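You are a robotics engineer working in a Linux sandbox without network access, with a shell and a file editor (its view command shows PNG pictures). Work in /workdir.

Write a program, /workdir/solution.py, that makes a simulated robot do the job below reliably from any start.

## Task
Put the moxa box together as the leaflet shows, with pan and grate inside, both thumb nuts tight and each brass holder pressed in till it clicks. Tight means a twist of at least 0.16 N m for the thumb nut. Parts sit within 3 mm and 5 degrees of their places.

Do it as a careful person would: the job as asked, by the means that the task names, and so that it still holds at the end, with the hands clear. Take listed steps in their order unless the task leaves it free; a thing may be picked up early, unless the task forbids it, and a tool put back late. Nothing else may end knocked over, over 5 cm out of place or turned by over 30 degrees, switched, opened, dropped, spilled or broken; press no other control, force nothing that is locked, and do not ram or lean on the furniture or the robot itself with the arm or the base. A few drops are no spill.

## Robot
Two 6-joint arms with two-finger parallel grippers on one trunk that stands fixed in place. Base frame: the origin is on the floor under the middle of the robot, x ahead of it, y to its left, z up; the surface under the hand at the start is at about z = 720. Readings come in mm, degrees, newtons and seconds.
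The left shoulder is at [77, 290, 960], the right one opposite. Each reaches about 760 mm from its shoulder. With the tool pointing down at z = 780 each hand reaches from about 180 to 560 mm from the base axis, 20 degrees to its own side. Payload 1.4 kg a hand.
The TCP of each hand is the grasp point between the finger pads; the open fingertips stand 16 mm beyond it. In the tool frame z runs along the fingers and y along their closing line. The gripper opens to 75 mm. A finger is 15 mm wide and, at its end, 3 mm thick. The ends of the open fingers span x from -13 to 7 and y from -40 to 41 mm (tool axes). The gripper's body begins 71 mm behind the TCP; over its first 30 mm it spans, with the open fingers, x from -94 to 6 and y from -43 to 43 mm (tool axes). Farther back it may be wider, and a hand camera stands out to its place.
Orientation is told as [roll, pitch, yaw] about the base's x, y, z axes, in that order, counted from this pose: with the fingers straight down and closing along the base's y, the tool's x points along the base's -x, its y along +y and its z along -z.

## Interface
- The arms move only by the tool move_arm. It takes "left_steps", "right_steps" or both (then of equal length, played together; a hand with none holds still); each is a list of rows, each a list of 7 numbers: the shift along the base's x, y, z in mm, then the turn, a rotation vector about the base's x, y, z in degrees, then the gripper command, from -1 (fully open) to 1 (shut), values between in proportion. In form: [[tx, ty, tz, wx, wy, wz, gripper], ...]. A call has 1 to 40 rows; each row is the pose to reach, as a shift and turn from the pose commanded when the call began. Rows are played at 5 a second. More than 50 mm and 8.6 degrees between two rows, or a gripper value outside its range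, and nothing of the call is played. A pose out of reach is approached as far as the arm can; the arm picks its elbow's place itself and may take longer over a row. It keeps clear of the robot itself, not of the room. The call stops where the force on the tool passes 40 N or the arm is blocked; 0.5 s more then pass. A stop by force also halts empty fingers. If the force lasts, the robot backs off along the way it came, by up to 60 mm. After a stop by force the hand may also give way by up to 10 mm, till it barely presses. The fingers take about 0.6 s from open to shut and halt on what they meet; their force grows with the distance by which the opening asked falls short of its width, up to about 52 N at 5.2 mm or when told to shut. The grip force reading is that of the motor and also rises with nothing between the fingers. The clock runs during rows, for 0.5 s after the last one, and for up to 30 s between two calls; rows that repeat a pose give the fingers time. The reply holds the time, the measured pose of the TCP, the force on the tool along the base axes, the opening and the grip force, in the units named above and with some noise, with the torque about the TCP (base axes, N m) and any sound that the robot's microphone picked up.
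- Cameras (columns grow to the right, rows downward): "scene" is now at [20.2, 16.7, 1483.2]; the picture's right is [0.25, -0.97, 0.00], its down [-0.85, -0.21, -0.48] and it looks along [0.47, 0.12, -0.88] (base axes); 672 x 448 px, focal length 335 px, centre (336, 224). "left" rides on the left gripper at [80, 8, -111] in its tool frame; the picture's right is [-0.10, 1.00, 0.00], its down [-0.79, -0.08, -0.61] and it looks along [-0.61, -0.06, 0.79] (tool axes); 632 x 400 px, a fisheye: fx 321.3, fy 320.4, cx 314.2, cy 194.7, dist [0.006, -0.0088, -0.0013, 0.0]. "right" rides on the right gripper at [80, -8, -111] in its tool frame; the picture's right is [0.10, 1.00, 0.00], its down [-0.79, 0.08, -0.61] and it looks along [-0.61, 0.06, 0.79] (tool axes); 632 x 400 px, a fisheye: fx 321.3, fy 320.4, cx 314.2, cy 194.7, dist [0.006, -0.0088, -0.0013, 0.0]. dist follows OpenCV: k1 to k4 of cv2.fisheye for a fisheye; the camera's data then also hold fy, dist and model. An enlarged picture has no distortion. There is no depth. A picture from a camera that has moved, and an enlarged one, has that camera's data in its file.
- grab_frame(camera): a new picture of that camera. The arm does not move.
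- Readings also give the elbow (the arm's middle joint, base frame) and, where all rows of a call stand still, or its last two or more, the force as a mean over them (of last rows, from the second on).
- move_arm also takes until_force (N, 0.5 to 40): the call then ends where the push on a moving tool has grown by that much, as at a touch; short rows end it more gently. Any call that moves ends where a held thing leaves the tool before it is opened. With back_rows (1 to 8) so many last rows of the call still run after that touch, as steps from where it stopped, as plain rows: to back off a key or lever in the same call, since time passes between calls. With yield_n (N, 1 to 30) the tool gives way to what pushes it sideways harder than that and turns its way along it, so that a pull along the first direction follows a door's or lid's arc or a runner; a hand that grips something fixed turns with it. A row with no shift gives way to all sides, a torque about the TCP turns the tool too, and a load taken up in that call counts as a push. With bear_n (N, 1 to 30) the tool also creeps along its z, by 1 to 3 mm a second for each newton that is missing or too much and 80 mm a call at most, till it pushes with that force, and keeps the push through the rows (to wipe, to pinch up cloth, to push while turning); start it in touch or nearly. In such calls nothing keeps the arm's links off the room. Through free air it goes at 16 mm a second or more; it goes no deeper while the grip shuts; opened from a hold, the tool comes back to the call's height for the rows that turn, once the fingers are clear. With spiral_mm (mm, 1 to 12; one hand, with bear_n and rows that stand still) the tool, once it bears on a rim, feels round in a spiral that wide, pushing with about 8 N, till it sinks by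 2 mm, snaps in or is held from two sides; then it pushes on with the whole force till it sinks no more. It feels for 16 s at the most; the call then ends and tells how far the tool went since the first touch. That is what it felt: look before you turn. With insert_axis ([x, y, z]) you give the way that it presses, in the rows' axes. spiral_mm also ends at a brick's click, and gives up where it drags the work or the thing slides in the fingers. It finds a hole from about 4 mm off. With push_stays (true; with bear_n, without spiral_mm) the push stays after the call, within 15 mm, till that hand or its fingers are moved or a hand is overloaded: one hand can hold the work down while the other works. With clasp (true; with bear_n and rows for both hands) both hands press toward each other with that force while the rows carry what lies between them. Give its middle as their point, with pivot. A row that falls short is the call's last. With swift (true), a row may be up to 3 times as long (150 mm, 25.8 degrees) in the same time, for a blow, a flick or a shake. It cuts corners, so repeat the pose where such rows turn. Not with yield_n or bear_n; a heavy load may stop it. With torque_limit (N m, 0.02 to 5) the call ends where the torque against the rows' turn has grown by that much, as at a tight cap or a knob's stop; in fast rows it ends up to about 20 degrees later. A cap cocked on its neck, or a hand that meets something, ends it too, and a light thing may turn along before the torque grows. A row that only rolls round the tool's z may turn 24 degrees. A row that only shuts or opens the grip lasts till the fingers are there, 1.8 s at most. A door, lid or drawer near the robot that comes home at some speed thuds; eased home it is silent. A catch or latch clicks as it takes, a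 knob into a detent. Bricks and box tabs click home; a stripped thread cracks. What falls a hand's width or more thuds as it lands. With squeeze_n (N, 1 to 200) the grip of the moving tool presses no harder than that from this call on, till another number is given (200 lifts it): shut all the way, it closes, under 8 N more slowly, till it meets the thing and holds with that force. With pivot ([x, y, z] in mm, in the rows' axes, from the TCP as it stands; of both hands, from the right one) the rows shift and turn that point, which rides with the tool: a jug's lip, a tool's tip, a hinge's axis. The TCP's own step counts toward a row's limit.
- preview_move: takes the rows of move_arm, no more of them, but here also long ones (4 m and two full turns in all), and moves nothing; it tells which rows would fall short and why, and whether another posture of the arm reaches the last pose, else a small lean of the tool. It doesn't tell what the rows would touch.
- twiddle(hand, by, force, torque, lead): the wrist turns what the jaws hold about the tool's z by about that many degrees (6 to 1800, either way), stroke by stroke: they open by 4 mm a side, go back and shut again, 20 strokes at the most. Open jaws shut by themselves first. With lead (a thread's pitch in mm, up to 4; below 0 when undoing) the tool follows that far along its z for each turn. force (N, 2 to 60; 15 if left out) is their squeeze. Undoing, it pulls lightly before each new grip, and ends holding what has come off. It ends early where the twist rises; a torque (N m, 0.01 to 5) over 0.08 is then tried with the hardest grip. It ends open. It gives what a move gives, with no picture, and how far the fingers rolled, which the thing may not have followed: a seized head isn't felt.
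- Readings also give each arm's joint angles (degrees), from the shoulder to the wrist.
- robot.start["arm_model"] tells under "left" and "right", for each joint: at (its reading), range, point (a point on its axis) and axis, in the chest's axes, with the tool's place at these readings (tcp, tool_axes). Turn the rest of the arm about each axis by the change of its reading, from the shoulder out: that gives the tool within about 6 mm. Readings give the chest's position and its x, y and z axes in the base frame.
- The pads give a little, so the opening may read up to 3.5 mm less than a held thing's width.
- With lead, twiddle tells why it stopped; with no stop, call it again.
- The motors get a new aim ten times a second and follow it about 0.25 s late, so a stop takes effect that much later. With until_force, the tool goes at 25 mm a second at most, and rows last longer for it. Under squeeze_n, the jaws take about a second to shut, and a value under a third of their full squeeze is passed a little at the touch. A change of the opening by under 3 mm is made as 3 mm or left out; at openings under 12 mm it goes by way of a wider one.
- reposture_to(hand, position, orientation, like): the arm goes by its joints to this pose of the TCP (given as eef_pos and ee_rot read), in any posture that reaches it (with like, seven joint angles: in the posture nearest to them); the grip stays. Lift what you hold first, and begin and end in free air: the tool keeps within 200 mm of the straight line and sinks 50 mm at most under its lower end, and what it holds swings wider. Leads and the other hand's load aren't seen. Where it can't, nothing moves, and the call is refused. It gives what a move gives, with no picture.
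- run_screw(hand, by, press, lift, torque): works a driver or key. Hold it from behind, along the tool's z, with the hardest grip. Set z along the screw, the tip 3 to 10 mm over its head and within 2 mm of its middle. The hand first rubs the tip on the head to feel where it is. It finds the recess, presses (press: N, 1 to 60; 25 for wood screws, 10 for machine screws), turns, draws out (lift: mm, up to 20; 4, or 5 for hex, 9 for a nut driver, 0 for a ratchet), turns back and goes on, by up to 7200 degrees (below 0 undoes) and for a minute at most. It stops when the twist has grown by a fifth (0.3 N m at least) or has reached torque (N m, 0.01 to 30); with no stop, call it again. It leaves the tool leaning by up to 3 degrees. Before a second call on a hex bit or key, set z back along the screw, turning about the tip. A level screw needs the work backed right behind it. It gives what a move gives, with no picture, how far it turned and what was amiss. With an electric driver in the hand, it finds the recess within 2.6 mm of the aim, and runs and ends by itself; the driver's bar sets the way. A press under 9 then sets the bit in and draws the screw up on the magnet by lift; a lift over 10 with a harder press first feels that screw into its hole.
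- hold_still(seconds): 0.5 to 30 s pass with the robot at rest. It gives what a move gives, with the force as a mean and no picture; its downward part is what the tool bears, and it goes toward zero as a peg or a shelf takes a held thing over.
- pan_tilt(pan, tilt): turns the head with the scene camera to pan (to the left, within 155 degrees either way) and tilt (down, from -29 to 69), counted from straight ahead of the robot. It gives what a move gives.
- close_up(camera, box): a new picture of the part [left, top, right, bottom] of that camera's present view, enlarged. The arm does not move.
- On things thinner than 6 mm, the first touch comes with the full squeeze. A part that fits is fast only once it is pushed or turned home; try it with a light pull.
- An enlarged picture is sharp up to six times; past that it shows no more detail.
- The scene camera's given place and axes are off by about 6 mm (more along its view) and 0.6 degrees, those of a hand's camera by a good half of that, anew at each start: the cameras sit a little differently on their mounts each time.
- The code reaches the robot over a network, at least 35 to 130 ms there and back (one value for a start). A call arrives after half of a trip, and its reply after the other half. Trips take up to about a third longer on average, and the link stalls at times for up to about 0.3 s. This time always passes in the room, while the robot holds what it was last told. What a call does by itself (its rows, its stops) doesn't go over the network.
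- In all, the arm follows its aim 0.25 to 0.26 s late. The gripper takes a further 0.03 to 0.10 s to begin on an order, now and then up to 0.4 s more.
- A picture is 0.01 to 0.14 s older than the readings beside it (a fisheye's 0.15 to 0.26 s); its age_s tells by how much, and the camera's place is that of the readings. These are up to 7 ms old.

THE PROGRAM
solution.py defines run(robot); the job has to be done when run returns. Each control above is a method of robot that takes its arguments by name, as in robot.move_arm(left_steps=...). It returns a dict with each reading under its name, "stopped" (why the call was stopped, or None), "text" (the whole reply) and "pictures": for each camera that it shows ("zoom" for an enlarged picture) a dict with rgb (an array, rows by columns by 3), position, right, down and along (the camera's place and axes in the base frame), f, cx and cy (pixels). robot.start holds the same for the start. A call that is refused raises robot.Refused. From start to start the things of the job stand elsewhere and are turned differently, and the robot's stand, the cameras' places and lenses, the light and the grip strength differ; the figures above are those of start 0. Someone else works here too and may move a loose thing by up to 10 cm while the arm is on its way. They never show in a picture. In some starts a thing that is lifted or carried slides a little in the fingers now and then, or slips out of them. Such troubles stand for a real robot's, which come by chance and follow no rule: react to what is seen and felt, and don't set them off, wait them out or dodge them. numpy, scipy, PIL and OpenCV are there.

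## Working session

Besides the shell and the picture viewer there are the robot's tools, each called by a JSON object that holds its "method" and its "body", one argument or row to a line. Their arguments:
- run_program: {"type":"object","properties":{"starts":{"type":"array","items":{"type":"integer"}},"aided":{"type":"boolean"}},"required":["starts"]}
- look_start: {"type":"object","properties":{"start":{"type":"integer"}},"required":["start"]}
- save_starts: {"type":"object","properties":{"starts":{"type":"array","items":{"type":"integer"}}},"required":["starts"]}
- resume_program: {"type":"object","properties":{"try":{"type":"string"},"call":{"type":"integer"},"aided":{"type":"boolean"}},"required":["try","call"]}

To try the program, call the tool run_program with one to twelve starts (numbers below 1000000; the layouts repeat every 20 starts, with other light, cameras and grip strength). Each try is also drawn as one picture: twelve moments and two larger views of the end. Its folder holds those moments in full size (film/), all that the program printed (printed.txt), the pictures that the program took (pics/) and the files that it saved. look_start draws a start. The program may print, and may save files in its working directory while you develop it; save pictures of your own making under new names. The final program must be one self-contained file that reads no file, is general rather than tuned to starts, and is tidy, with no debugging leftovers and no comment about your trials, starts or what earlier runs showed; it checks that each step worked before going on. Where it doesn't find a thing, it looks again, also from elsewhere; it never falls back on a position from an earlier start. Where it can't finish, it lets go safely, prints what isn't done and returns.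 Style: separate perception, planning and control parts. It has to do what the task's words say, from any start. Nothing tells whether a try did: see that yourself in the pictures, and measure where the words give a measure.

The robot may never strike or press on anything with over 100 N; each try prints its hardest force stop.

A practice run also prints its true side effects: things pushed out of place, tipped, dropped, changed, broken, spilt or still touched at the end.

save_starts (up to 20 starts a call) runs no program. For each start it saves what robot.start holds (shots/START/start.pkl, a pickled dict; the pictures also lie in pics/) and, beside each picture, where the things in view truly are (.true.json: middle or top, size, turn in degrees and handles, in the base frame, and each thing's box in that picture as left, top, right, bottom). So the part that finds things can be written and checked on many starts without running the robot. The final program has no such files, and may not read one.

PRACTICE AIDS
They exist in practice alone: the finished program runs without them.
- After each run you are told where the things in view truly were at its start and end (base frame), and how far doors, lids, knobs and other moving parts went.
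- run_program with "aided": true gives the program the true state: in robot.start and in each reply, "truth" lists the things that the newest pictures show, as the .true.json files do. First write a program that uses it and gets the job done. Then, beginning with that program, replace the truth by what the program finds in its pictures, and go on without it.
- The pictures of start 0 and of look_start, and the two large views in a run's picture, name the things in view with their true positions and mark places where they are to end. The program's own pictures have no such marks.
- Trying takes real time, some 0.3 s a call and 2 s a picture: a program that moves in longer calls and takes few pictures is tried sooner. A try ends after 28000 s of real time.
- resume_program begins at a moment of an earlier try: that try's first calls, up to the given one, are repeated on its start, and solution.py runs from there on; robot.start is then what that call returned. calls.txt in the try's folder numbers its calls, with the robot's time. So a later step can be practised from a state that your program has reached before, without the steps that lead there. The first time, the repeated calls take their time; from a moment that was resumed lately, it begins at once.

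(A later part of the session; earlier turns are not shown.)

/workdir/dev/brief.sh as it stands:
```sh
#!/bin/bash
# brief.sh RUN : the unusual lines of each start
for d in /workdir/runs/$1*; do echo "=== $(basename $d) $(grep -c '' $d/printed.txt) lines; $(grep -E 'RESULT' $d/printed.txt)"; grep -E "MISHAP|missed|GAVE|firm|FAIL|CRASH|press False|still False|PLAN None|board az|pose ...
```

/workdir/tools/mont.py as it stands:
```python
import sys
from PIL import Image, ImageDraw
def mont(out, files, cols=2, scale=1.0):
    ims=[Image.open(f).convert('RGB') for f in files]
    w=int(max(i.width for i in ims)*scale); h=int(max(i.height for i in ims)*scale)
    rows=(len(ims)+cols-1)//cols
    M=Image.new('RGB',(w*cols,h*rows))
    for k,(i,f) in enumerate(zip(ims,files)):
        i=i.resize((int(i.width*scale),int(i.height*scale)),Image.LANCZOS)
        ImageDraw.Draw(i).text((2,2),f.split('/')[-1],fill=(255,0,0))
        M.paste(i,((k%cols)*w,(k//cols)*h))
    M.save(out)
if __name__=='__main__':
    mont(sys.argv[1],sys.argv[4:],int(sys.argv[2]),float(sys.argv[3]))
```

{"method": "run_program", "body": {
  "starts": [33,43,66,90,111,132,157,178],
  "aided": true
}}

```text
start 33: the program ran to its end; ended at 1225 s after 587 calls; force stops 0; side effects: none; picture: runs/026_start33/film.png
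truly, at the start (base frame, mm): ash pan middle [290.0, 111.0, 737.0], turned 72.0 degrees; ember grate middle [393.0, 500.0, 743.0], turned -90.0 degrees; moxa box lid middle [543.0, 400.0, 752.0], turned -90.0 degrees; moxa stick middle [478.0, -55.0, 779.0], turned -90.0 degrees; moxa stick middle [478.0, -118.0, 779.0], turned -90.0 degrees; moxa stick middle [478.0, -181.0, 779.0], turned -90.0 degrees; moxa stick middle [478.0, -244.0, 779.0], turned -90.0 degrees; thumb nut middle [302.0, 231.0, 729.0], turned -71.0 degrees; thumb nut middle [425.0, 134.0, 743.0], turned -112.0 degrees; brass holder middle [551.0, -145.0, 750.0], turned 179.0 degrees; brass holder middle [457.0, 65.0, 750.0], turned 100.0 degrees; brass holder middle [305.0, -210.0, 736.0], turned -167.0 degrees; brass holder middle [357.0, -310.0, 734.0], turned -23.0 degrees; moxa box work board middle [488.0, 150.0, 736.0], turned -90.0 degrees; moxa box middle [568.0, 150.0, 775.0], turned -90.0 degrees
truly, at the end (base frame, mm): moxa box lid middle [566.0, 150.0, 812.0], turned -90.0 degrees; moxa stick middle [600.0, 110.0, 835.0], turned -72.0 degrees; moxa stick middle [600.0, 189.0, 835.0], turned -61.0 degrees; moxa stick middle [533.0, 190.0, 835.0], turned -58.0 degrees; moxa stick middle [533.0, 110.0, 835.0], turned -46.0 degrees; thumb nut middle [567.0, 70.0, 813.0], turned -153.0 degrees; thumb nut middle [568.0, 228.0, 813.0], turned -123.0 degrees; brass holder middle [533.0, 190.0, 802.0], turned 135.0 degrees; brass holder middle [599.0, 110.0, 802.0], turned 110.0 degrees; brass holder middle [599.0, 190.0, 802.0], turned -127.0 degrees; brass holder middle [533.0, 110.0, 802.0], turned -16.0 degrees
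w -90.0/-90.0
[566 t1186] settle [ 0.2 -0.5  0.7] [0.  0.1 0.2] lag [ 0.1  0.3  0.1 -0.2 -0.2 -0.1]
[571 t1199] pose True rest [ 0.8 -0.4  0.5] [0.03 0.11 0.01]
[571 t1199] held moxa stick OK m0.79 n77 moved [1.8 1.4 1.5] [ 0.5 -1.2 -0.5] err[0.2 0.2 0.9] tilt 1.5/1 yaw -45.9/-46.0
[572 t1199] held moxa stick OK m0.80 n128 moved [-0.3 -0.1  0.2] [ 0.2 -0.4  0. ] err[-0.1  0.1  1.2] tilt 1.9/1 yaw -45.9/-46.0
[575 t1209] settle [-0.4 -0.  -3.6] [-0.1 -0.1 -0. ] lag [ 0.2  0.2  0.2 -0.2 -0.3 -0.3]
[579 t1215] lower short -0.9 [ 0.2 -1.2]
[583 t1220] pose True rest [ 1.  -0.6  0.1] [0.08 0.13 0.1 ]
[584 t1220] seated moxa stick OK m0.84 n168 moved [-1.   0.3 -1.2] [-0.3  0.3 -0. ] err[ 0.6  0.2 -0.2] tilt 0.4/0 yaw -90.0/-46.0
[585 t1225] FILLED moxa stick
[585 t1225] CHECKPOINT 12
[587 t1225] still True moxa stick [598.  97. 836.] 0.9
[587 t1225] still True moxa stick [599. 177. 836.] 0.92
[587 t1225] still True moxa stick [533. 177. 836.] 0.94
[587 t1225] still True moxa stick [532.  97. 836.] 0.85
[587 t1225] LAST LOOK True
[587 t1225] RESULT [1, 1, 1, 1, 1, 1, 1, 1, 1, 1, 1, 1, 1]

start 43: the program ran to its end; ended at 1219 s after 597 calls; force stops 0; side effects: none; picture: runs/026_start43/film.png
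truly, at the start (base frame, mm): ash pan middle [396.0, 212.0, 743.0], turned 125.0 degrees; ember grate middle [393.0, 500.0, 743.0], turned -90.0 degrees; moxa box lid middle [543.0, 400.0, 752.0], turned -90.0 degrees; moxa stick middle [478.0, -55.0, 779.0], turned -90.0 degrees; moxa stick middle [478.0, -118.0, 779.0], turned -90.0 degrees; moxa stick middle [478.0, -181.0, 779.0], turned -90.0 degrees; moxa stick middle [478.0, -244.0, 779.0], turned -90.0 degrees; thumb nut middle [296.0, 258.0, 729.0], turned 162.0 degrees; thumb nut middle [413.0, 100.0, 743.0], turned -90.0 degrees; brass holder middle [385.0, 8.0, 750.0], turned 104.0 degrees; brass holder middle [493.0, -14.0, 750.0], turned -71.0 degrees; brass holder middle [364.0, 98.0, 750.0], turned 10.0 degrees; brass holder middle [330.0, -253.0, 750.0], turned -133.0 degrees; moxa box work board middle [488.0, 150.0, 736.0], turned -90.0 degrees; moxa box middle [568.0, 150.0, 775.0], turned -90.0 degrees
truly, at the end (base frame, mm): moxa box lid middle [568.0, 149.0, 812.0], turned -90.0 degrees; moxa stick middle [601.0, 109.0, 835.0], turned -69.0 degrees; moxa stick middle [602.0, 189.0, 835.0], turned -59.0 degrees; moxa stick middle [535.0, 189.0, 835.0], turned -59.0 degrees; moxa stick middle [536.0, 109.0, 835.0], turned -61.0 degrees; thumb nut middle [568.0, 70.0, 813.0], turned 135.0 degrees; thumb nut middle [568.0, 228.0, 813.0], turned -97.0 degrees; brass holder middle [601.0, 189.0, 802.0], turned 141.0 degrees; brass holder middle [535.0, 189.0, 802.0], turned -6.0 degrees; brass holder middle [601.0, 109.0, 802.0], turned 12.0 degrees; brass holder middle [535.0, 109.0, 802.0], turned -96.0 degrees
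0/-90.0
[577 t1181] settle [0.3 0.2 0. ] [-0.1 -0.1  0. ] lag [ 0.1  0.3  0.1 -0.2 -0.2 -0.1]
[582 t1194] pose True rest [-0.6  0.7  0.4] [0.01 0.02 0.17]
[582 t1194] held moxa stick OK m0.81 n80 moved [2.5 1.9 1.8] [ 0.5 -1.1 -1.3] err[-0.4  0.5  0.3] tilt 1.1/1 yaw -62.5/-61.0
[583 t1194] held moxa stick OK m0.87 n142 moved [-0.3 -0.1  0.2] [ 0.  -0.1  0. ] err[-0.7  0.5  0.6] tilt 1.2/1 yaw -62.5/-61.0
[586 t1204] settle [ 0.4 -0.4 -1.4] [-0.3 -0.2 -0.3] lag [ 0.2  0.3 -0.1 -0.1 -0.4 -0.2]
[589 t1209] lower short -1.7 [-1.2 -1.6]
[593 t1214] pose True rest [-0.1  0.2  0.4] [-0.06  0.    0.03]
[594 t1214] seated moxa stick OK m0.88 n167 moved [ 0.5  0.4 -1.3] [-0.3  0.2 -0. ] err[-0.8  1.4 -0.3] tilt 0.3/0 yaw -90.1/-61.0
[595 t1219] FILLED moxa stick
[595 t1219] CHECKPOINT 12
[597 t1219] still True moxa stick [600. 122. 836.] 0.91
[597 t1219] still True moxa stick [600. 202. 836.] 0.92
[597 t1219] still True moxa stick [534. 203. 836.] 0.9
[597 t1219] still True moxa stick [534. 123. 836.] 0.83
[597 t1219] LAST LOOK True
[597 t1219] RESULT [1, 1, 1, 1, 1, 1, 1, 1, 1, 1, 1, 1, 1]

start 66: the program ran to its end; ended at 1234 s after 606 calls; force stops 0; side effects: none; picture: runs/026_start66/film.png
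truly, at the start (base frame, mm): ash pan middle [388.0, 340.0, 743.0], turned -90.0 degrees; ember grate middle [393.0, 500.0, 743.0], turned -90.0 degrees; moxa box lid middle [543.0, 400.0, 752.0], turned -90.0 degrees; moxa stick middle [478.0, -55.0, 779.0], turned -90.0 degrees; moxa stick middle [478.0, -118.0, 779.0], turned -90.0 degrees; moxa stick middle [478.0, -181.0, 779.0], turned -90.0 degrees; moxa stick middle [478.0, -244.0, 779.0], turned -90.0 degrees; thumb nut middle [361.0, 232.0, 743.0], turned 101.0 degrees; thumb nut middle [363.0, 153.0, 743.0], turned -171.0 degrees; brass holder middle [347.0, 25.0, 750.0], turned -117.0 degrees; brass holder middle [330.0, -220.0, 750.0], turned 43.0 degrees; brass holder middle [293.0, -156.0, 736.0], turned -56.0 degrees; brass holder middle [333.0, -336.0, 734.0], turned -57.0 degrees; moxa box work board middle [488.0, 150.0, 736.0], turned -90.0 degrees; moxa box middle [568.0, 150.0, 775.0], turned -90.0 degrees
truly, at the end (base frame, mm): moxa box lid middle [568.0, 150.0, 812.0], turned -90.0 degrees; moxa stick middle [601.0, 109.0, 835.0], turned -69.0 degrees; moxa stick middle [601.0, 190.0, 835.0], turned -63.0 degrees; moxa stick middle [536.0, 190.0, 835.0], turned -52.0 degrees; moxa stick middle [536.0, 110.0, 835.0], turned -60.0 degrees; thumb nut middle [568.0, 71.0, 813.0], turned 48.0 degrees; thumb nut middle [568.0, 229.0, 813.0], turned -175.0 degrees; brass holder middle [601.0, 110.0, 802.0], turned -82.0 degrees; brass holder middle [535.0, 190.0, 802.0], turned 97.0 degrees; brass holder middle [601.0, 190.0, 802.0], turned -8.0 degrees; brass holder middle [535.0, 110.0, 802.0], turned 143.0 degrees
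86 t1195] settle [-0.4 -0.2  0.5] [ 0.  -0.1  0.2] lag [ 0.1  0.3  0.1 -0.2 -0.2 -0.1]
[591 t1208] pose True rest [ 0.1 -0.4 -0. ] [-0.02 -0.01  0.11]
[591 t1208] held moxa stick OK m0.80 n83 moved [-1.6 -2.1  1.7] [ 1.4 -1.4  1.5] err[-1.1 -0.6  0.9] tilt 2.0/0 yaw -58.0/-60.0
[592 t1208] held moxa stick OK m0.89 n146 moved [ 1.   1.3 -0.7] [-1.3  1.   0.3] err[-0.   0.7  0.3] tilt 0.3/0 yaw -57.7/-60.0
[595 t1218] settle [ 0.6 -0.7  0.5] [-0.  -0.1 -0.1] lag [ 0.2  0.3 -0.1 -0.1 -0.3 -0.2]
[598 t1223] lower short -1.6 [-0.5 -1.4]
[602 t1228] pose True rest [ 0.4 -1.  -0.1] [-0.01  0.01  0.09]
[603 t1228] seated moxa stick OK m0.87 n166 moved [ 0.3  0.3 -1. ] [-0.3  0.2 -0. ] err[-0.5  0.3 -0. ] tilt 0.3/0 yaw -89.9/-60.0
[604 t1234] FILLED moxa stick
[604 t1234] CHECKPOINT 12
[606 t1234] still True moxa stick [599. 116. 836.] 0.92
[606 t1234] still True moxa stick [599. 196. 836.] 0.93
[606 t1234] still True moxa stick [533. 195. 836.] 0.93
[606 t1234] still True moxa stick [533. 115. 836.] 0.85
[606 t1234] LAST LOOK True
[606 t1234] RESULT [1, 1, 1, 1, 1, 1, 1, 1, 1, 1, 1, 1, 1]

start 90: the program ran to its end; ended at 1226 s after 604 calls; force stops 0; side effects: none; picture: runs/026_start90/film.png
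truly, at the start (base frame, mm): ash pan middle [388.0, 340.0, 743.0], turned -90.0 degrees; ember grate middle [393.0, 500.0, 743.0], turned -90.0 degrees; moxa box lid middle [543.0, 400.0, 752.0], turned -90.0 degrees; moxa stick middle [478.0, -55.0, 779.0], turned -90.0 degrees; moxa stick middle [478.0, -118.0, 779.0], turned -90.0 degrees; moxa stick middle [478.0, -181.0, 779.0], turned -90.0 degrees; moxa stick middle [478.0, -244.0, 779.0], turned -90.0 degrees; thumb nut middle [295.0, 138.0, 729.0], turned 75.0 degrees; thumb nut middle [341.0, 194.0, 743.0], turned -170.0 degrees; brass holder middle [547.0, -190.0, 750.0], turned -143.0 degrees; brass holder middle [273.0, -140.0, 736.0], turned -33.0 degrees; brass holder middle [295.0, -4.0, 736.0], turned 152.0 degrees; brass holder middle [336.0, -262.0, 750.0], turned -95.0 degrees; moxa box work board middle [488.0, 150.0, 736.0], turned -90.0 degrees; moxa box middle [568.0, 150.0, 775.0], turned -90.0 degrees
truly, at the end (base frame, mm): moxa box lid middle [568.0, 149.0, 812.0], turned -89.0 degrees; moxa stick middle [601.0, 110.0, 835.0], turned -79.0 degrees; moxa stick middle [601.0, 189.0, 835.0], turned -56.0 degrees; moxa stick middle [534.0, 189.0, 835.0], turned -47.0 degrees; moxa stick middle [535.0, 109.0, 835.0], turned -47.0 degrees; thumb nut middle [567.0, 70.0, 813.0], turned 39.0 degrees; thumb nut middle [568.0, 228.0, 813.0], turned -168.0 degrees; brass holder middle [535.0, 189.0, 802.0], turned 170.0 degrees; brass holder middle [535.0, 109.0, 802.0], turned -38.0 degrees; brass holder middle [601.0, 110.0, 802.0], turned -173.0 degrees; brass holder middle [601.0, 190.0, 802.0], turned -54.0 degrees
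0/-90.0
[583 t1188] settle [-0.3  0.6 -0.6] [0.2 0.1 0.2] lag [ 0.5  0.1  0.3  0.  -0.4  0.1]
[588 t1200] pose True rest [-0.3 -0.1  0.1] [ 0.05  0.05 -0.14]
[588 t1200] held moxa stick OK m0.83 n85 moved [0.4 0.1 1.8] [ 1.  -1.2 -0.1] err[-1.2  0.   0.1] tilt 1.2/0 yaw -46.8/-47.0
[589 t1200] held moxa stick OK m0.86 n153 moved [ 0.2  0.5 -0.1] [-0.3  0.2  0.1] err[-0.9  0.5 -0. ] tilt 0.9/0 yaw -46.7/-47.0
[592 t1210] settle [-1.4 -0.1 -2.1] [-0.3  0.2 -0.1] lag [ 0.4  0.6 -0.4  0.2 -0.4 -0. ]
[596 t1216] lower short -1.7 [-0.8 -1.2]
[600 t1221] pose True rest [-0.7  0.5  0.2] [0.08 0.08 0.02]
[601 t1221] seated moxa stick OK m0.86 n169 moved [ 0.9 -0.3 -1.6] [ 0.1  0.2 -0. ] err[ 0.   0.8 -0.6] tilt 0.3/0 yaw -90.1/-47.0
[602 t1226] FILLED moxa stick
[602 t1226] CHECKPOINT 12
[604 t1226] still True moxa stick [612. 112. 836.] 0.91
[604 t1226] still True moxa stick [611. 192. 836.] 0.9
[604 t1226] still True moxa stick [545. 192. 836.] 0.92
[604 t1226] still True moxa stick [546. 112. 836.] 0.82
[604 t1226] LAST LOOK True
[604 t1226] RESULT [1, 1, 1, 1, 1, 1, 1, 1, 1, 1, 1, 1, 1]

start 111: the program ran to its end; ended at 1348 s after 637 calls; force stops 0; side effects: none; picture: runs/026_start111/film.png
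truly, at the start (base frame, mm): ash pan middle [388.0, 340.0, 743.0], turned -90.0 degrees; ember grate middle [393.0, 500.0, 743.0], turned -90.0 degrees; moxa box lid middle [543.0, 400.0, 752.0], turned -90.0 degrees; moxa stick middle [478.0, -55.0, 779.0], turned -90.0 degrees; moxa stick middle [478.0, -118.0, 779.0], turned -90.0 degrees; moxa stick middle [478.0, -181.0, 779.0], turned -90.0 degrees; moxa stick middle [478.0, -244.0, 779.0], turned -90.0 degrees; thumb nut middle [423.0, 240.0, 743.0], turned 85.0 degrees; thumb nut middle [305.0, 234.0, 732.0], turned 75.0 degrees; brass holder middle [428.0, -153.0, 750.0], turned -1.0 degrees; brass holder middle [551.0, -50.0, 750.0], turned 56.0 degrees; brass holder middle [458.0, 34.0, 750.0], turned 96.0 degrees; brass holder middle [335.0, -246.0, 750.0], turned 141.0 degrees; moxa box work board middle [488.0, 150.0, 736.0], turned -90.0 degrees; moxa box middle [568.0, 150.0, 775.0], turned -90.0 degrees
truly, at the end (base frame, mm): moxa box lid middle [569.0, 151.0, 812.0], turned -90.0 degrees; moxa stick middle [602.0, 111.0, 835.0], turned -60.0 degrees; moxa stick middle [602.0, 191.0, 835.0], turned -58.0 degrees; moxa stick middle [536.0, 191.0, 835.0], turned -57.0 degrees; moxa stick middle [536.0, 111.0, 835.0], turned -47.0 degrees; thumb nut middle [568.0, 71.0, 813.0], turned 27.0 degrees; thumb nut middle [568.0, 229.0, 813.0], turned -128.0 degrees; brass holder middle [602.0, 191.0, 802.0], turned 25.0 degrees; brass holder middle [536.0, 191.0, 802.0], turned 52.0 degrees; brass holder middle [602.0, 111.0, 802.0], turned 119.0 degrees; brass holder middle [536.0, 111.0, 802.0], turned 173.0 degrees
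.0/-90.0
[618 t1310] settle [-0.8 -0.1  0.1] [ 0.   0.2 -0.1] lag [ 0.2  0.1  0.4 -0.1 -0.1 -0. ]
[623 t1322] pose True rest [ 0.3 -1.4  0.6] [0.08 0.   0.03]
[623 t1322] held moxa stick OK m0.78 n75 moved [-0.8 -0.8  3.3] [ 1.5 -1.4  0.3] err[-0.9 -1.5  0.4] tilt 2.4/1 yaw -46.9/-47.0
[623 t1322] held moxa stick OK m0.78 n76 moved [ 0.1  0.  -0. ] [-0.  0.  0.] err[-0.8 -1.4  0.4] tilt 2.4/1 yaw -46.9/-47.0
[626 t1332] settle [ 0.3  0.4 -0.2] [ 0.  -0.1 -0. ] lag [ 0.3 -0.4  0.4 -0.1  0.  -0.1]
[629 t1338] lower short 0.4 [-0.1 -0.5]
[633 t1343] pose True rest [-0.1 -1.1  0.2] [0.13 0.   0.08]
[634 t1343] seated moxa stick OK m0.85 n173 moved [ 0.8  0.3 -1.5] [-0.1  0.2 -0. ] err[-0.2 -0.8 -0.5] tilt 0.2/0 yaw -90.2/-47.0
[635 t1348] FILLED moxa stick
[635 t1348] CHECKPOINT 12
[637 t1348] still True moxa stick [606. 110. 836.] 0.92
[637 t1348] still True moxa stick [606. 190. 836.] 0.89
[637 t1348] still True moxa stick [540. 191. 836.] 0.89
[637 t1348] still True moxa stick [540. 111. 836.] 0.87
[637 t1348] LAST LOOK True
[637 t1348] RESULT [1, 1, 1, 1, 1, 1, 1, 1, 1, 1, 1, 1, 1]

start 132: the program ran to its end; ended at 1532 s after 800 calls; force stops 0; side effects: none; picture: runs/026_start132/film.png
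truly, at the start (base frame, mm): ash pan middle [316.0, 219.0, 741.0], turned 23.0 degrees; ember grate middle [393.0, 500.0, 743.0], turned -90.0 degrees; moxa box lid middle [543.0, 400.0, 752.0], turned -90.0 degrees; moxa stick middle [478.0, -55.0, 779.0], turned -90.0 degrees; moxa stick middle [478.0, -118.0, 779.0], turned -90.0 degrees; moxa stick middle [478.0, -181.0, 779.0], turned -90.0 degrees; moxa stick middle [478.0, -244.0, 779.0], turned -90.0 degrees; thumb nut middle [416.0, 107.0, 743.0], turned -173.0 degrees; thumb nut middle [346.0, 108.0, 743.0], turned -14.0 degrees; brass holder middle [293.0, -131.0, 736.0], turned 90.0 degrees; brass holder middle [314.0, 18.0, 736.0], turned -21.0 degrees; brass holder middle [581.0, -164.0, 750.0], turned -101.0 degrees; brass holder middle [291.0, -257.0, 736.0], turned -172.0 degrees; moxa box work board middle [488.0, 150.0, 736.0], turned -90.0 degrees; moxa box middle [568.0, 150.0, 775.0], turned -90.0 degrees
truly, at the end (base frame, mm): moxa box lid middle [566.0, 150.0, 812.0], turned -90.0 degrees; moxa stick middle [599.0, 110.0, 835.0], turned -60.0 degrees; moxa stick middle [599.0, 190.0, 835.0], turned -59.0 degrees; moxa stick middle [533.0, 190.0, 835.0], turned -51.0 degrees; moxa stick middle [533.0, 110.0, 835.0], turned -51.0 degrees; thumb nut middle [567.0, 229.0, 813.0], turned -178.0 degrees; thumb nut middle [567.0, 71.0, 813.0], turned -67.0 degrees; brass holder middle [599.0, 190.0, 802.0], turned 53.0 degrees; brass holder middle [533.0, 110.0, 802.0], turned -16.0 degrees; brass holder middle [533.0, 190.0, 802.0], turned -112.0 degrees; brass holder middle [599.0, 110.0, 802.0], turned -141.0 degrees
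80 t1494] settle [-0.9  1.1 -1.2] [-0.1  0.3  0.1] lag [ 0.3 -0.1  0.6 -0.1 -0.1  0.4]
[785 t1507] pose True rest [ 1.2 -0.5  0.8] [-0.06  0.1   0.11]
[785 t1507] held moxa stick OK m0.83 n79 moved [-0.4 -0.5  0.6] [ 0.1 -0.3  0. ] err[ 1.7 -0.8  1.3] tilt 0.6/1 yaw -50.3/-51.0
[786 t1507] held moxa stick OK m0.87 n135 moved [ 0.1  0.2 -0. ] [-0.1  0.1  0. ] err[ 1.7 -0.6  1.3] tilt 0.5/1 yaw -50.3/-51.0
[789 t1517] settle [-0.8  0.5 -0. ] [-0.   0.   0.1] lag [ 0.3  0.1  0.5 -0.2 -0.   0.2]
[792 t1522] lower short -0.9 [-1.  -1.5]
[796 t1527] pose True rest [ 0.8 -0.1  0.6] [-0.06  0.15  0.25]
[797 t1527] seated moxa stick OK m0.89 n172 moved [ 0.1 -0.8 -0.6] [-0.2  0.3 -0. ] err[ 2.5 -0.9  0.4] tilt 0.4/0 yaw -89.9/-51.0
[798 t1532] FILLED moxa stick
[798 t1532] CHECKPOINT 12
[800 t1532] still True moxa stick [597. 116. 836.] 0.92
[800 t1532] still True moxa stick [597. 196. 836.] 0.92
[800 t1532] still True moxa stick [531. 196. 836.] 0.93
[800 t1532] still True moxa stick [531. 116. 836.] 0.85
[800 t1532] LAST LOOK True
[800 t1532] RESULT [1, 1, 1, 1, 1, 1, 1, 1, 1, 1, 1, 1, 1]

start 157: the program ran to its end; ended at 1673 s after 868 calls; force stops 0; side effects: none; picture: runs/026_start157/film.png
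truly, at the start (base frame, mm): ash pan middle [388.0, 240.0, 743.0], turned -90.0 degrees; ember grate middle [393.0, 400.0, 743.0], turned -90.0 degrees; moxa box lid middle [543.0, 300.0, 752.0], turned -90.0 degrees; moxa stick middle [478.0, -155.0, 779.0], turned -90.0 degrees; moxa stick middle [478.0, -218.0, 779.0], turned -90.0 degrees; moxa stick middle [478.0, -281.0, 779.0], turned -90.0 degrees; moxa stick middle [478.0, -344.0, 779.0], turned -90.0 degrees; thumb nut middle [301.0, 16.0, 732.0], turned -75.0 degrees; thumb nut middle [314.0, 105.0, 729.0], turned 171.0 degrees; brass holder middle [288.0, -162.0, 734.0], turned 92.0 degrees; brass holder middle [391.0, -175.0, 750.0], turned -111.0 degrees; brass holder middle [427.0, -67.0, 750.0], turned 168.0 degrees; brass holder middle [336.0, -358.0, 750.0], turned 124.0 degrees; moxa box work board middle [488.0, 50.0, 736.0], turned -90.0 degrees; moxa box middle [568.0, 50.0, 775.0], turned -90.0 degrees
truly, at the end (base frame, mm): moxa box lid middle [567.0, 49.0, 812.0], turned -90.0 degrees; moxa stick middle [600.0, 10.0, 835.0], turned -83.0 degrees; moxa stick middle [600.0, 89.0, 835.0], turned -56.0 degrees; moxa stick middle [534.0, 90.0, 835.0], turned -55.0 degrees; moxa stick middle [534.0, 9.0, 835.0], turned -54.0 degrees; thumb nut middle [568.0, 129.0, 813.0], turned 31.0 degrees; thumb nut middle [568.0, -29.0, 813.0], turned 115.0 degrees; brass holder middle [533.0, 10.0, 802.0], turned -37.0 degrees; brass holder middle [600.0, 89.0, 802.0], turned -81.0 degrees; brass holder middle [599.0, 9.0, 802.0], turned 167.0 degrees; brass holder middle [534.0, 90.0, 802.0], turned -113.0 degrees
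90.0/-90.0
[850 t1642] settle [-0.  -1.  -0.4] [ 0.   0.1 -0.1] lag [ 0.1  0.3  0.1 -0.2 -0.2 -0.1]
[855 t1654] pose True rest [-0.   0.4  0.5] [ 0.03 -0.03  0.11]
[855 t1654] held moxa stick OK m0.90 n76 moved [ 0.1 -0.1  1.3] [ 0.1 -0.3  0. ] err[0.2 0.7 0.8] tilt 0.6/1 yaw -54.3/-54.0
[856 t1654] held moxa stick OK m0.85 n146 moved [-0.1  0.1  0. ] [-0.2  0.   0. ] err[0.2 0.9 0.8] tilt 0.5/1 yaw -54.3/-54.0
[857 t1658] settle [-0.2  0.2 -0.5] [-0.3 -0.2  0.2] lag [ 0.1  0.3  0.1 -0.2 -0.2 -0.1]
[860 t1663] lower short -0.9 [-1.1 -1.4]
[864 t1668] pose True rest [0.2 0.1 0.3] [-0.03 -0.05  0.08]
[865 t1668] seated moxa stick OK m0.85 n167 moved [ 0.1  0.2 -0.9] [-0.2  0.3  0. ] err[0.3 1.3 0.1] tilt 0.4/0 yaw -90.4/-54.0
[866 t1673] FILLED moxa stick
[866 t1673] CHECKPOINT 12
[868 t1673] still True moxa stick [601.   8. 836.] 0.92
[868 t1673] still True moxa stick [601.  88. 836.] 0.9
[868 t1673] still True moxa stick [535.  89. 836.] 0.89
[868 t1673] still True moxa stick [535.   9. 836.] 0.82
[868 t1673] LAST LOOK True
[868 t1673] RESULT [1, 1, 1, 1, 1, 1, 1, 1, 1, 1, 1, 1, 1]

start 178: the program ran to its end; ended at 1256 s after 583 calls; force stops 0; side effects: none; picture: runs/026_start178/film.png
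truly, at the start (base frame, mm): ash pan middle [388.0, 340.0, 743.0], turned -90.0 degrees; ember grate middle [393.0, 500.0, 743.0], turned -90.0 degrees; moxa box lid middle [543.0, 400.0, 752.0], turned -90.0 degrees; moxa stick middle [478.0, -55.0, 779.0], turned -90.0 degrees; moxa stick middle [478.0, -118.0, 779.0], turned -90.0 degrees; moxa stick middle [478.0, -181.0, 779.0], turned -90.0 degrees; moxa stick middle [478.0, -244.0, 779.0], turned -90.0 degrees; thumb nut middle [337.0, 117.0, 743.0], turned -73.0 degrees; thumb nut middle [400.0, 194.0, 743.0], turned 66.0 degrees; brass holder middle [244.0, -72.0, 734.0], turned -114.0 degrees; brass holder middle [265.0, -238.0, 736.0], turned -15.0 degrees; brass holder middle [557.0, -140.0, 750.0], turned 13.0 degrees; brass holder middle [349.0, -337.0, 736.0], turned 60.0 degrees; moxa box work board middle [488.0, 150.0, 736.0], turned -90.0 degrees; moxa box middle [568.0, 150.0, 775.0], turned -90.0 degrees
truly, at the end (base frame, mm): moxa box lid middle [566.0, 152.0, 812.0], turned -90.0 degrees; moxa stick middle [600.0, 112.0, 835.0], turned -58.0 degrees; moxa stick middle [600.0, 192.0, 835.0], turned -58.0 degrees; moxa stick middle [533.0, 192.0, 835.0], turned -57.0 degrees; moxa stick middle [533.0, 112.0, 835.0], turned -50.0 degrees; thumb nut middle [567.0, 72.0, 813.0], turned -81.0 degrees; thumb nut middle [567.0, 230.0, 813.0], turned 45.0 degrees; brass holder middle [599.0, 192.0, 802.0], turned -54.0 degrees; brass holder middle [533.0, 192.0, 802.0], turned -82.0 degrees; brass holder middle [599.0, 112.0, 802.0], turned -22.0 degrees; brass holder middle [533.0, 112.0, 802.0], turned 53.0 degrees
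90.0
[564 t1221] settle [0.8 0.1 0.8] [-0.  -0.3  0.2] lag [ 0.1  0.1  0.1 -0.1 -0.2  0. ]
[569 t1234] pose True rest [ 1.3 -1.7  0.7] [-0.11  0.09  0.01]
[569 t1234] held moxa stick OK m0.83 n79 moved [-0.6 -0.5  1.9] [ 1.5 -1.5 -0.4] err[ 0.1 -2.8  1.7] tilt 1.5/0 yaw -50.8/-51.0
[570 t1234] held moxa stick OK m0.89 n136 moved [ 0.8  0.9 -0.4] [-0.6  0.7  0. ] err[ 0.9 -1.8  1.3] tilt 0.6/0 yaw -50.8/-51.0
[572 t1241] settle [0.4 0.  0.4] [-0.  -0.2 -0.1] lag [ 0.1  0.2  0.2 -0.3 -0.1 -0.1]
[575 t1246] lower short -1.0 [-0.5 -1.1]
[579 t1251] pose True rest [ 0.8 -1.1  0.2] [-0.11  0.12  0.13]
[580 t1251] seated moxa stick OK m0.90 n172 moved [-0.3  0.1 -0.3] [-0.2  0.4 -0. ] err[ 2.  -1.7  0.7] tilt 0.5/0 yaw -89.9/-50.0
[581 t1256] FILLED moxa stick
[581 t1256] CHECKPOINT 12
[583 t1256] still True moxa stick [591. 112. 836.] 0.87
[583 t1256] still True moxa stick [590. 192. 836.] 0.87
[583 t1256] still True moxa stick [524. 191. 836.] 0.9
[583 t1256] still True moxa stick [525. 111. 836.] 0.83
[583 t1256] LAST LOOK True
[583 t1256] RESULT [1, 1, 1, 1, 1, 1, 1, 1, 1, 1, 1, 1, 1]
```

```bash
cd /workdir; dev/brief.sh 026; cat dev/firm.py
```

```text
=== 026_start111 286 lines; [637 t1348] RESULT [1, 1, 1, 1, 1, 1, 1, 1, 1, 1, 1, 1, 1]
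[120 t171] find thumb nut FAIL m0.00 n84 moved [-0.  0.  0.] [0. 0. 0.] err[ 68.6 -36.7  -0. ] tilt 0.0/0 yaw -90.1/85.0
[120 t171] MISHAP the thumb nut isn't where it was
[147 t218] missed [-0.8  0.5] next [ 0.5 -0.5]
[153 t229] missed [-0.1 -0.3] next [1.  0.5]
[158 t236] missed [4.2 1.9] next [1.  0.5]
[163 t244] missed [0.3 0.4] next [ 0.5 -1.5]
[169 t254] missed [3.3 0.4] next [ 0.5 -1.5]
[174 t262] missed [ 1.4 -2. ] next [-1.  -1.5]
[180 t272] missed [-1.1 -0.9] next [1.  1.5]
[256 t529] firm False 15 0.06
[271 t557] firm True 33 0.41
[283 t568] PLAN l mb nut [309. 235.] t90 g0.8 pick az-15 ln0 c0.0+0.5 -> board az-30 ln-9 c3.6+0.4 bend45
[325 t658] missed [1.9 2. ] next [0. 0.]
[388 t880] firm False 15 0.04
[397 t900] firm False 15 -0.02
[404 t919] firm True 9 0.42
[488 t1073] missed [1.  0.2] next [-0.5  0. ]
=== 026_start132 319 lines; [800 t1532] RESULT [1, 1, 1, 1, 1, 1, 1, 1, 1, 1, 1, 1, 1]
[148 t195] MISHAP the left arm was stopped: stopped in row 10 (left hand): the held thing left the tool; the commanded pose is now the measured one
[183 t247] missed [-0.2  0.3] next [ 0.5 -1. ]
[189 t258] missed [ 1.2 -0.3] next [-0.5 -1. ]
[195 t268] missed [-0.1 -0.6] next [-1.5  0.5]
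[270 t516] firm True 24 0.32
[359 t783] firm True 9 0.38
[382 t815] MISHAP the left arm was stopped: stopped in row 10 (left hand): the held thing left the tool; the commanded pose is now the measured one
[417 t872] missed [ 1.1 -0.2] next [-0.5  0. ]
[424 t885] missed [ 0.5 -1.3] next [-0.5  0.5]
[447 t910] PLAN r holder [ 578. -158.] t0 g0.0 pick az60 ln25 c0.1+0.3 -> board az60 ln25 c0.2+0.5 bend81
[450 t928] find brass holder FAIL m0.00 n129 moved [-0.1  0.1 -0. ] [-0. -0. -0.] err[-33.9 -85.1   1. ] tilt 0.0/86 yaw -90.2/-13.0
[450 t928] MISHAP the brass holder isn't where it was
[466 t938] PLAN l holder [270. -94.] t82 g0.7 pick az-71 ln47 c0.0+0.3 -> board az-120 ln-35 c0.5+0.5 bend50
[474 t972] MISHAP the left arm was stopped: stopped in row 10 (left hand): the held thing left the tool; the commanded pose is now the measured one
[492 t984] PLAN l holder [263. -69.] t81 g0.8 pick az-53 ln43 c0.5+0.9 -> board az-120 ln-31 c0.7+0.5 bend54
[554 t1094] PLAN r holder [609. -73.] t82 g1.0 pick az89 ln32 c0.2+0.6 -> board az-60 ln29 c3.6+0.4 bend115
[605 t1204] missed [ 0.9 -0.3] next [-0.5  0.5]
[611 t1214] missed [-0.   1.3] next [-0.5 -0.5]
[617 t1225] missed [-0.7 -0.3] next [ 0.  -1.5]
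[623 t1236] missed [ 2.2 -1. ] next [ 0.  -1.5]
=== 026_start157 434 lines; [868 t1673] RESULT [1, 1, 1, 1, 1, 1, 1, 1, 1, 1, 1, 1, 1]
[127 t160] PLAN l mb nut [314. 103.] t1 g0.7 pick az7 ln16 c0.1+0.5 -> board az-30 ln15 c0.2+0.4 bend78
[167 t248] missed [-0.4  1.2] next [ 0.  -0.5]
[172 t256] missed [-0.4 -0.6] next [1. 0.]
[177 t263] missed [-0.1  0.1] next [1.5 0. ]
[182 t270] missed [ 4.9 -2.1] next [1.5 0. ]
[187 t277] missed [-0.1  0. ] next [ 1.5 -0.5]
[192 t285] missed [ 4.3 -1.8] next [ 1.5 -0.5]
[197 t292] missed [ 2.7 -1.3] next [1.5 0.5]
[202 t299] missed [ 3.6 -0.7] next [1.5 1. ]
[207 t307] missed [-0.8  2.2] next [1.5 0.5]
[212 t314] missed [-0.8  0.8] next [1.5 0.5]
[217 t321] missed [ 4.3 -0.1] next [1.5 1. ]
[222 t329] missed [0.2 2.2] next [1.5 0.5]
[227 t336] missed [0.1 1.8] next [ 0.5 -2. ]
[232 t343] missed [ 4.  -3.7] next [ 0.5 -2. ]
[237 t351] missed [ 2.1 -3.5] next [1.5 0. ]
[241 t361] MISHAP the thumb nut doesn't go in
[278 t422] missed [-0.6  1.8] next [0. 0.]
[284 t433] missed [-0.6  0.9] next [ 0.5 -0.5]
[290 t443] missed [2.1 0.4] next [ 0.  -0.5]
[296 t454] missed [ 2.2 -0.3] next [ 0.  -0.5]
[302 t464] missed [-0.7 -0.4] next [ 0.5 -1. ]
[307 t472] missed [ 2.1 -1.4] next [ 0.  -1.5]
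[313 t482] missed [ 2.1 -0.3] next [ 0.  -1.5]
[318 t490] missed [ 1.7 -1.4] next [-0.5 -1.5]
[323 t497] missed [-0.7 -3. ] next [ 0. -1.]
[328 t504] missed [ 0.3 -1.1] next [-2.  -0.5]
[334 t515] missed [-3.3 -0.8] next [1.  1.5]
[424 t776] firm False 15 -0.02
[434 t802] firm True 9 0.39
[448 t813] PLAN l mb nut [301.  14.] t87 g0.8 pick az14 ln-3 c0.1+0.2 -> board az90 ln-9 c3.7+0.4 bend111
[484 t885] held thumb nut FAIL m0.00 n0 moved [0. 0. 0.] [ 0. -0.  0.] err[ 0.7  1.  -0. ] tilt 0.6/2 yaw -107.7/96.0
[485 t885] held thumb nut FAIL m0.00 n0 moved [0. 0. 0.] [ 0. -0.  0.] err[ 0.7  1.  -0. ] tilt 0.6/2 yaw -107.7/96.0
[485 t885] MISHAP the thumb nut doesn't show in the hand
[592 t1200] firm True 15 0.35
[698 t1376] PLAN r holder [ 289. -164.] t82 g0.7 pick az-2 ln-13 c0.0+0.5 -> board az90 ln-14 c3.7+0.5 bend101
[741 t1462] missed [0.3 1.1] next [ 0.  -0.5]
=== 026_start178 239 lines; [583 t1256] RESULT [1, 1, 1, 1, 1, 1, 1, 1, 1, 1, 1, 1, 1]
[207 t447] firm True 18 0.3
[294 t722] firm True 12 0.32
[359 t842] seated brass holder FAIL m0.00 n0 moved [0. 0. 0.] [0. 0. 0.] err[ 2.2 -1.7  0. ] tilt 0.0/0 yaw -89.9/-54.0
[368 t849] PLAN l holder [ 258. -240.] t178 g0.3 pick az-74 ln52 c0.0+0.4 -> board az-90 ln-35 c3.8+0.5 bend94
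[410 t941] missed [0.3 0.1] next [-1.  0.]
[427 t965] PLAN r holder [ 344. -338.] t179 g0.7 pick az-48 ln-29 c0.0+0.4 -> board az60 ln42 c3.8+0.5 bend44
=== 026_start33 249 lines; [587 t1225] RESULT [1, 1, 1, 1, 1, 1, 1, 1, 1, 1, 1, 1, 1]
[62 t65] missed [2.  0.5] next [0. 0.]
[128 t180] MISHAP the thumb nut lies otherwise than it seemed
[227 t467] firm True 21 0.37
[311 t730] firm True 9 0.31
[366 t824] missed [-0.6 -0.6] next [0.5 0.5]
[402 t889] missed [1.3 0.9] next [-0.5  0. ]
[409 t902] missed [-0.7  2.3] next [ 0.  -0.5]
[435 t948] MISHAP the right arm was stopped: stopped in row 10 (right hand): the held thing left the tool; the commanded pose is now the measured one
=== 026_start43 247 lines; [597 t1219] RESULT [1, 1, 1, 1, 1, 1, 1, 1, 1, 1, 1, 1, 1]
[66 t69] missed [-1.7  0.3] next [0.5 0. ]
[124 t167] missed [-1.5  0.6] next [0.5 0. ]
[230 t477] firm True 15 0.34
[321 t751] firm True 21 0.4
[385 t859] missed [1.9 0.3] next [0. 0.]
[392 t871] missed [0.4 0. ] next [-1.  0.]
[459 t985] missed [0.8 0.9] next [-0.5 -0.5]
[465 t996] missed [ 0.4 -1.2] next [-1.  0.]
=== 026_start66 242 lines; [606 t1234] RESULT [1, 1, 1, 1, 1, 1, 1, 1, 1, 1, 1, 1, 1]
[137 t184] MISHAP the right arm was stopped: stopped in row 3 (right hand): the held thing left the tool; the commanded pose is now the measured one
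[167 t228] missed [ 1.9 -0.8] next [0. 0.]
[245 t486] firm True 9 0.42
[333 t760] firm True 12 0.43
[391 t854] missed [0.8 0.7] next [-0.5 -0.5]
[439 t928] PLAN r holder [ 332. -332.] t82 g1.1 pick az13 ln12 c0.0+0.2 -> board az60 ln11 c3.5+0.4 bend39
=== 026_start90 251 lines; [604 t1226] RESULT [1, 1, 1, 1, 1, 1, 1, 1, 1, 1, 1, 1, 1]
[115 t147] missed [ 0.4 -0.1] next [-1.  0.]
[120 t157] missed [-0.5  0.1] next [0.5 1.5]
[153 t211] missed [0.9 0.4] next [-0.5 -0.5]
[230 t469] firm True 21 0.31
[317 t734] firm True 9 0.34
[410 t891] missed [0.9 0.3] next [-0.5 -0.5]
[430 t923] PLAN l holder [ 287. -141.] t179 g0.3 pick az-61 ln51 c0.0+0.4 -> board az-90 ln-35 c3.9+0.5 bend89
[473 t1011] missed [1.6 0.5] next [-0.5  0. ]
import sys,re
for f in sys.argv[1:]:
    L=open(f).read().split('\n')
    for i,l in enumerate(L):
        if l.startswith('# firm True'):
            j=i-1;out=[]
            while 'squeeze_n' not in L[j]:
                m=re.search(r'\] \[[^\]]*, ([-\d.]+)\] F .* M \[[^\]]*, ([-\d.]+)\] w ([\d.]+)',L[j]);out.append(f'{float(m[2]):.2f}({float(m[1]):.0f},{m[3]})');j-=1
            print(f,*out[::-1]);print('    prev',L[j-2][:230])
```

```bash
cd /workdir && sed -n '/^\[149/,/^\[345/p' runs/026_start157/printed.txt | grep -v "pose True" | cut -c1-150 | awk '!(/held/ && prev ~ /held/ && 0){print} {prev=$0}' | head -130
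```

```text
(no output)
```

```bash
cd /workdir && awk -F'[][ ]' '$2>=145 && $2<=215' runs/026_start157/printed.txt | grep -v "pose True" | cut -c1-150; echo ...; awk -F'[][ ]' '$2>=255 && $2<=345' runs/026_start157/printed.txt | grep -E "PLAN|find|seated|lower|missed" | cut -c1-150
```

```text
[152 t218] survey 10 []
[152 t218] PLAN l mb nut [398.  17.] t1 g0.7 pick az-29 ln51 c0.0+0.2 -> seat az-30 ln50 c0.0+0.4 bend68
[155 t227] find thumb nut OK m0.88 n92 moved [-0.  0.  0.] [-0.1  0.1  0. ] err[-0.8  1.1  0. ] tilt 0.3/0 yaw -90.0/134.0
[156 t231] settle [-0.4  0.1  0.6] [-0.1  0.1 -0. ] lag [ 0.1  0.3  0.1 -0.2 -0.2 -0.1]
[161 t241] held thumb nut OK m0.97 n23 moved [ 1.1 -0.7  0.4] [-1.5 -2.4 -0.3] err[-0.4  1.4  1.3] tilt 2.9/0 yaw -91.9/134.0
[162 t241] held thumb nut OK m0.93 n45 moved [-1.3  0.9  0.4] [ 0.  -0.4  0. ] err[-1.7  2.3  1.8] tilt 3.2/0 yaw -91.9/134.0
[163 t244] settle [ 0.3  0.1 -0.3] [0.  0.1 0.1] lag [ 0.1  0.3  0.1 -0.2 -0.2 -0.1]
[164 t246] lower short 5.3 [-0.5 -0.6]
[166 t248] held thumb nut OK m0.95 n27 moved [ 2.5 -1.8 -1.5] [ 1.5  2.2 -2.1] err[1.2 0.5 0.4] tilt 3.4/4 yaw -94.1/133.0
[167 t248] held thumb nut OK m0.91 n59 moved [-1.7  1.2  0.6] [ 0.1  0.2 -0.1] err[-0.6  1.7  1. ] tilt 3.7/4 yaw -94.1/133.0
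[167 t248] missed [-0.4  1.2] next [ 0.  -0.5]
[168 t252] settle [0.8 0.1 0.3] [-0.2 -0.1 -0. ] lag [ 0.1  0.3  0.1 -0.2 -0.2 -0.1]
[169 t254] lower short 5.7 [-0.4  0.3]
[171 t256] held thumb nut OK m0.96 n23 moved [ 0.5 -0.3  0.3] [-1.5 -2.2 -0.3] err[-0.3  0.5  0.9] tilt 1.9/1 yaw -94.4/134.0
[172 t256] held thumb nut OK m0.94 n47 moved [-1.4  1.   0.5] [ 0.  -0.3 -0. ] err[-1.7  1.5  1.4] tilt 2.1/1 yaw -94.4/134.0
[172 t256] missed [-0.4 -0.6] next [1. 0.]
[173 t259] settle [ 0.1  0.7 -1.1] [0.  0.3 0.2] lag [ 0.1  0.3  0.1 -0.2 -0.2 -0.1]
[174 t261] lower short 5.9 [0.4 0.1]
[176 t263] held thumb nut OK m0.95 n26 moved [ 2.4 -1.8 -1.5] [ 1.7  2.3 -2.2] err[ 0.7 -0.2  0.6] tilt 3.5/4 yaw -96.9/133.0
[177 t263] held thumb nut OK m0.92 n56 moved [-1.6  1.1  0.5] [-0.1  0.3 -0. ] err[-0.9  0.9  1.1] tilt 3.7/4 yaw -97.0/133.0
[177 t263] missed [-0.1  0.1] next [1.5 0. ]
[178 t266] settle [ 0.3  0.2 -0.1] [-0.  -0.   0.2] lag [ 0.1  0.3  0.1 -0.2 -0.2 -0.1]
[179 t268] lower short 5.6 [-3.3  2. ]
[181 t270] held thumb nut OK m0.96 n22 moved [ 0.3 -0.2  0.3] [-1.4 -2.4  0. ] err[-1.3  1.4  1.5] tilt 3.2/1 yaw -96.9/133.0
[182 t270] held thumb nut OK m0.93 n46 moved [-0.9  0.6  0.2] [0.3 0.5 0. ] err[-2.2  2.   1.7] tilt 2.6/1 yaw -96.9/133.0
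[182 t270] missed [ 4.9 -2.1] next [1.5 0. ]
[183 t274] settle [-0.3 -0.4  0.6] [-0.   0.1  0.1] lag [ 0.1  0.3  0.1 -0.2 -0.2 -0.1]
[184 t276] lower short 5.3 [0.6 0.9]
[186 t277] held thumb nut OK m0.96 n22 moved [ 1.2 -0.9 -0.2] [-0.6 -0.7 -0.4] err[-1.4  1.4  0.9] tilt 0.5/3 yaw -97.2/134.0
[187 t277] held thumb nut OK m0.94 n46 moved [-1.4  1.   0.4] [ 0.5  0.3 -0.1] err[-2.8  2.4  1.3] tilt 0.2/3 yaw -97.3/134.0
[187 t277] missed [-0.1  0. ] next [ 1.5 -0.5]
[188 t281] settle [ 0.2 -0.5 -1.3] [ 0.1 -0.1  0.1] lag [ 0.1  0.3  0.1 -0.2 -0.2 -0.1]
[189 t283] lower short 6.1 [-3.   2.1]
[191 t285] held thumb nut OK m0.97 n22 moved [ 1.2 -0.9 -0.3] [-0.4 -0.3 -0.3] err[-1.4  0.9  0.9] tilt 0.9/3 yaw -97.6/134.0
[192 t285] held thumb nut OK m0.94 n45 moved [-1.1  0.8  0.3] [ 0.6  0.7 -0. ] err[-2.5  1.6  1.2] tilt 0.2/3 yaw -97.6/134.0
[192 t285] missed [ 4.3 -1.8] next [ 1.5 -0.5]
[193 t288] settle [-0.2 -0.3 -0.5] [-0.2  0.1 -0. ] lag [ 0.1  0.3  0.1 -0.2 -0.2 -0.1]
[194 t290] lower short 5.6 [-2.2  2.2]
[196 t292] held thumb nut OK m0.97 n22 moved [ 0.9 -0.7 -0.2] [-0.5 -0.7 -0.2] err[-1.8  1.9  1.2] tilt 1.2/2 yaw -97.9/134.0
[197 t292] held thumb nut OK m0.94 n46 moved [-1.1  0.8  0.3] [ 0.4  0.4 -0. ] err[-2.9  2.7  1.5] tilt 0.7/2 yaw -97.9/134.0
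[197 t292] missed [ 2.7 -1.3] next [1.5 0.5]
[198 t296] settle [ 0.5 -0.5 -0.4] [-0.1 -0.2  0.1] lag [ 0.1  0.3  0.1 -0.2 -0.2 -0.1]
[199 t297] lower short 5.9 [-3.6  2.8]
[201 t299] held thumb nut OK m0.97 n22 moved [ 1.  -0.7 -0.2] [-0.5 -0.5 -0.2] err[-1.3  1.6  0.7] tilt 1.2/3 yaw -98.1/134.0
[202 t299] held thumb nut OK m0.94 n46 moved [-1.   0.7  0.2] [ 0.5  0.5 -0. ] err[-2.3  2.4  0.9] tilt 0.5/3 yaw -98.1/134.0
[202 t299] missed [ 3.6 -0.7] next [1.5 1. ]
[203 t303] settle [0.8 0.1 0.9] [-0.2 -0.2  0.4] lag [ 0.1  0.3  0.1 -0.2 -0.2 -0.1]
[204 t305] lower short 4.9 [-0.2  1. ]
[206 t307] held thumb nut OK m0.97 n22 moved [ 1.1 -0.8 -0.3] [-0.4 -0.4 -0.2] err[-2.   1.   1.3] tilt 0.4/3 yaw -98.6/133.0
[207 t307] held thumb nut OK m0.94 n46 moved [-1.2  0.8  0.3] [ 0.3  0.4 -0. ] err[-3.1  1.9  1.6] tilt 0.4/3 yaw -98.6/133.0
[207 t307] missed [-0.8  2.2] next [1.5 0.5]
[208 t310] settle [ 0.3  0.2 -1.1] [ 0.  -0.1  0.1] lag [ 0.1  0.3  0.1 -0.2 -0.2 -0.1]
[209 t312] lower short 6.1 [0.6 1.5]
[211 t314] held thumb nut OK m0.97 n22 moved [ 1.4 -1.  -0.4] [-0.3 -0.2 -0.4] err[-1.4  0.9  0.7] tilt 0.5/4 yaw -98.7/134.0
[212 t314] held thumb nut OK m0.91 n51 moved [-0.5  0.4 -0.2] [ 1.7  2.3 -0.1] err[-1.9  1.3  0.5] tilt 3.3/4 yaw -98.8/134.0
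[212 t314] missed [-0.8  0.8] next [1.5 0.5]
[213 t318] settle [0.5 0.1 0.1] [-0.2  0.   0. ] lag [ 0.1  0.3  0.1 -0.2 -0.2 -0.1]
[214 t319] lower short 5.4 [-3.4  2.1]
...
[262 t389] PLAN r mb nut [403.  14.] t1 g0.7 pick az37 ln51 c0.0+0.3 -> seat az30 ln50 c0.0+0.4 bend80
[265 t399] find thumb nut OK m0.92 n89 moved [-0. -0.  0.] [-0.  0. -0.] err[-0.4 -0.4  0.3] tilt 0.4/0 yaw -90.0/135.0
[275 t420] lower short 4.7 [-0.3 -2.2]
[278 t422] missed [-0.6  1.8] next [0. 0.]
[281 t431] lower short 4.8 [-0.1 -2. ]
[284 t433] missed [-0.6  0.9] next [ 0.5 -0.5]
[287 t441] lower short 5.2 [-2.  -2.3]
[290 t443] missed [2.1 0.4] next [ 0.  -0.5]
[293 t452] lower short 5.6 [-3.1 -2. ]
[296 t454] missed [ 2.2 -0.3] next [ 0.  -0.5]
[299 t462] lower short 4.9 [-1.1 -2. ]
[302 t464] missed [-0.7 -0.4] next [ 0.5 -1. ]
[304 t470] lower short 5.9 [-3.1 -1.5]
[307 t472] missed [ 2.1 -1.4] next [ 0.  -1.5]
[310 t480] lower short 5.4 [-4.1 -2.9]
[313 t482] missed [ 2.1 -0.3] next [ 0.  -1.5]
[315 t488] lower short 5.4 [-4.5 -2.3]
[318 t490] missed [ 1.7 -1.4] next [-0.5 -1.5]
[320 t495] lower short 5.4 [-3.4 -0.8]
[323 t497] missed [-0.7 -3. ] next [ 0. -1.]
[325 t502] lower short 5.1 [-3.8 -1.6]
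[328 t504] missed [ 0.3 -1.1] next [-2.  -0.5]
[331 t513] lower short 4.3 [-2.4 -1.3]
[334 t515] missed [-3.3 -0.8] next [1.  1.5]
[338 t524] lower short -0.8 [-0.5 -0.5]
[343 t529] seated thumb nut OK m0.88 n88 moved [-2.   0.3  0.5] [-0.3  0.1 -0. ] err[-2.   0.3  0.5] tilt 0.3/0 yaw -90.0/132.0
```

```bash
cd /workdir && ls runs/026_start157/ov | grep -E "^0(16[0-9]|17[0-9]|27[0-9]|33[0-9]|48[45])" | tr '\n' ' '; python3 tools/mont.py v/a.png 3 0.9 runs/026_start157/ov/0163* runs/026_start157/ov/0172* runs/026_start157/ov/0273* runs/026_start157/ov/0334*  runs/026_start157/ov/0485* runs/026_start178/ov/0359*
```

```text
0161_17_held.jpg 0162_18_held.jpg 0166_19_held.jpg 0167_20_held.jpg 0171_21_held.jpg 0172_22_held.jpg 0176_23_held.jpg 0177_24_held.jpg 0271_50_held.jpg 0272_51_held.jpg 0277_52_held.jpg 0278_53_held.jpg 0333_72_held.jpg 0334_73_held.jpg 0484_81_held.jpg 0485_82_held.jpg Traceback (most recent call last):
  File "/workdir/tools/mont.py", line 14, in <module>
    mont(sys.argv[1],sys.argv[4:],int(sys.argv[2]),float(sys.argv[3]))
    ~~~~^^^^^^^^^^^^^^^^^^^^^^^^^^^^^^^^^^^^^^^^^^^^^^^^^^^^^^^^^^^^^^
  File "/workdir/tools/mont.py", line 4, in mont
    ims=[Image.open(f).convert('RGB') for f in files]
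         ~~~~~~~~~~^^^
    fp = builtins.open(filename, "rb")
FileNotFoundError: [Errno 2] No such file or directory: 'runs/026_start157/ov/0163*'
```

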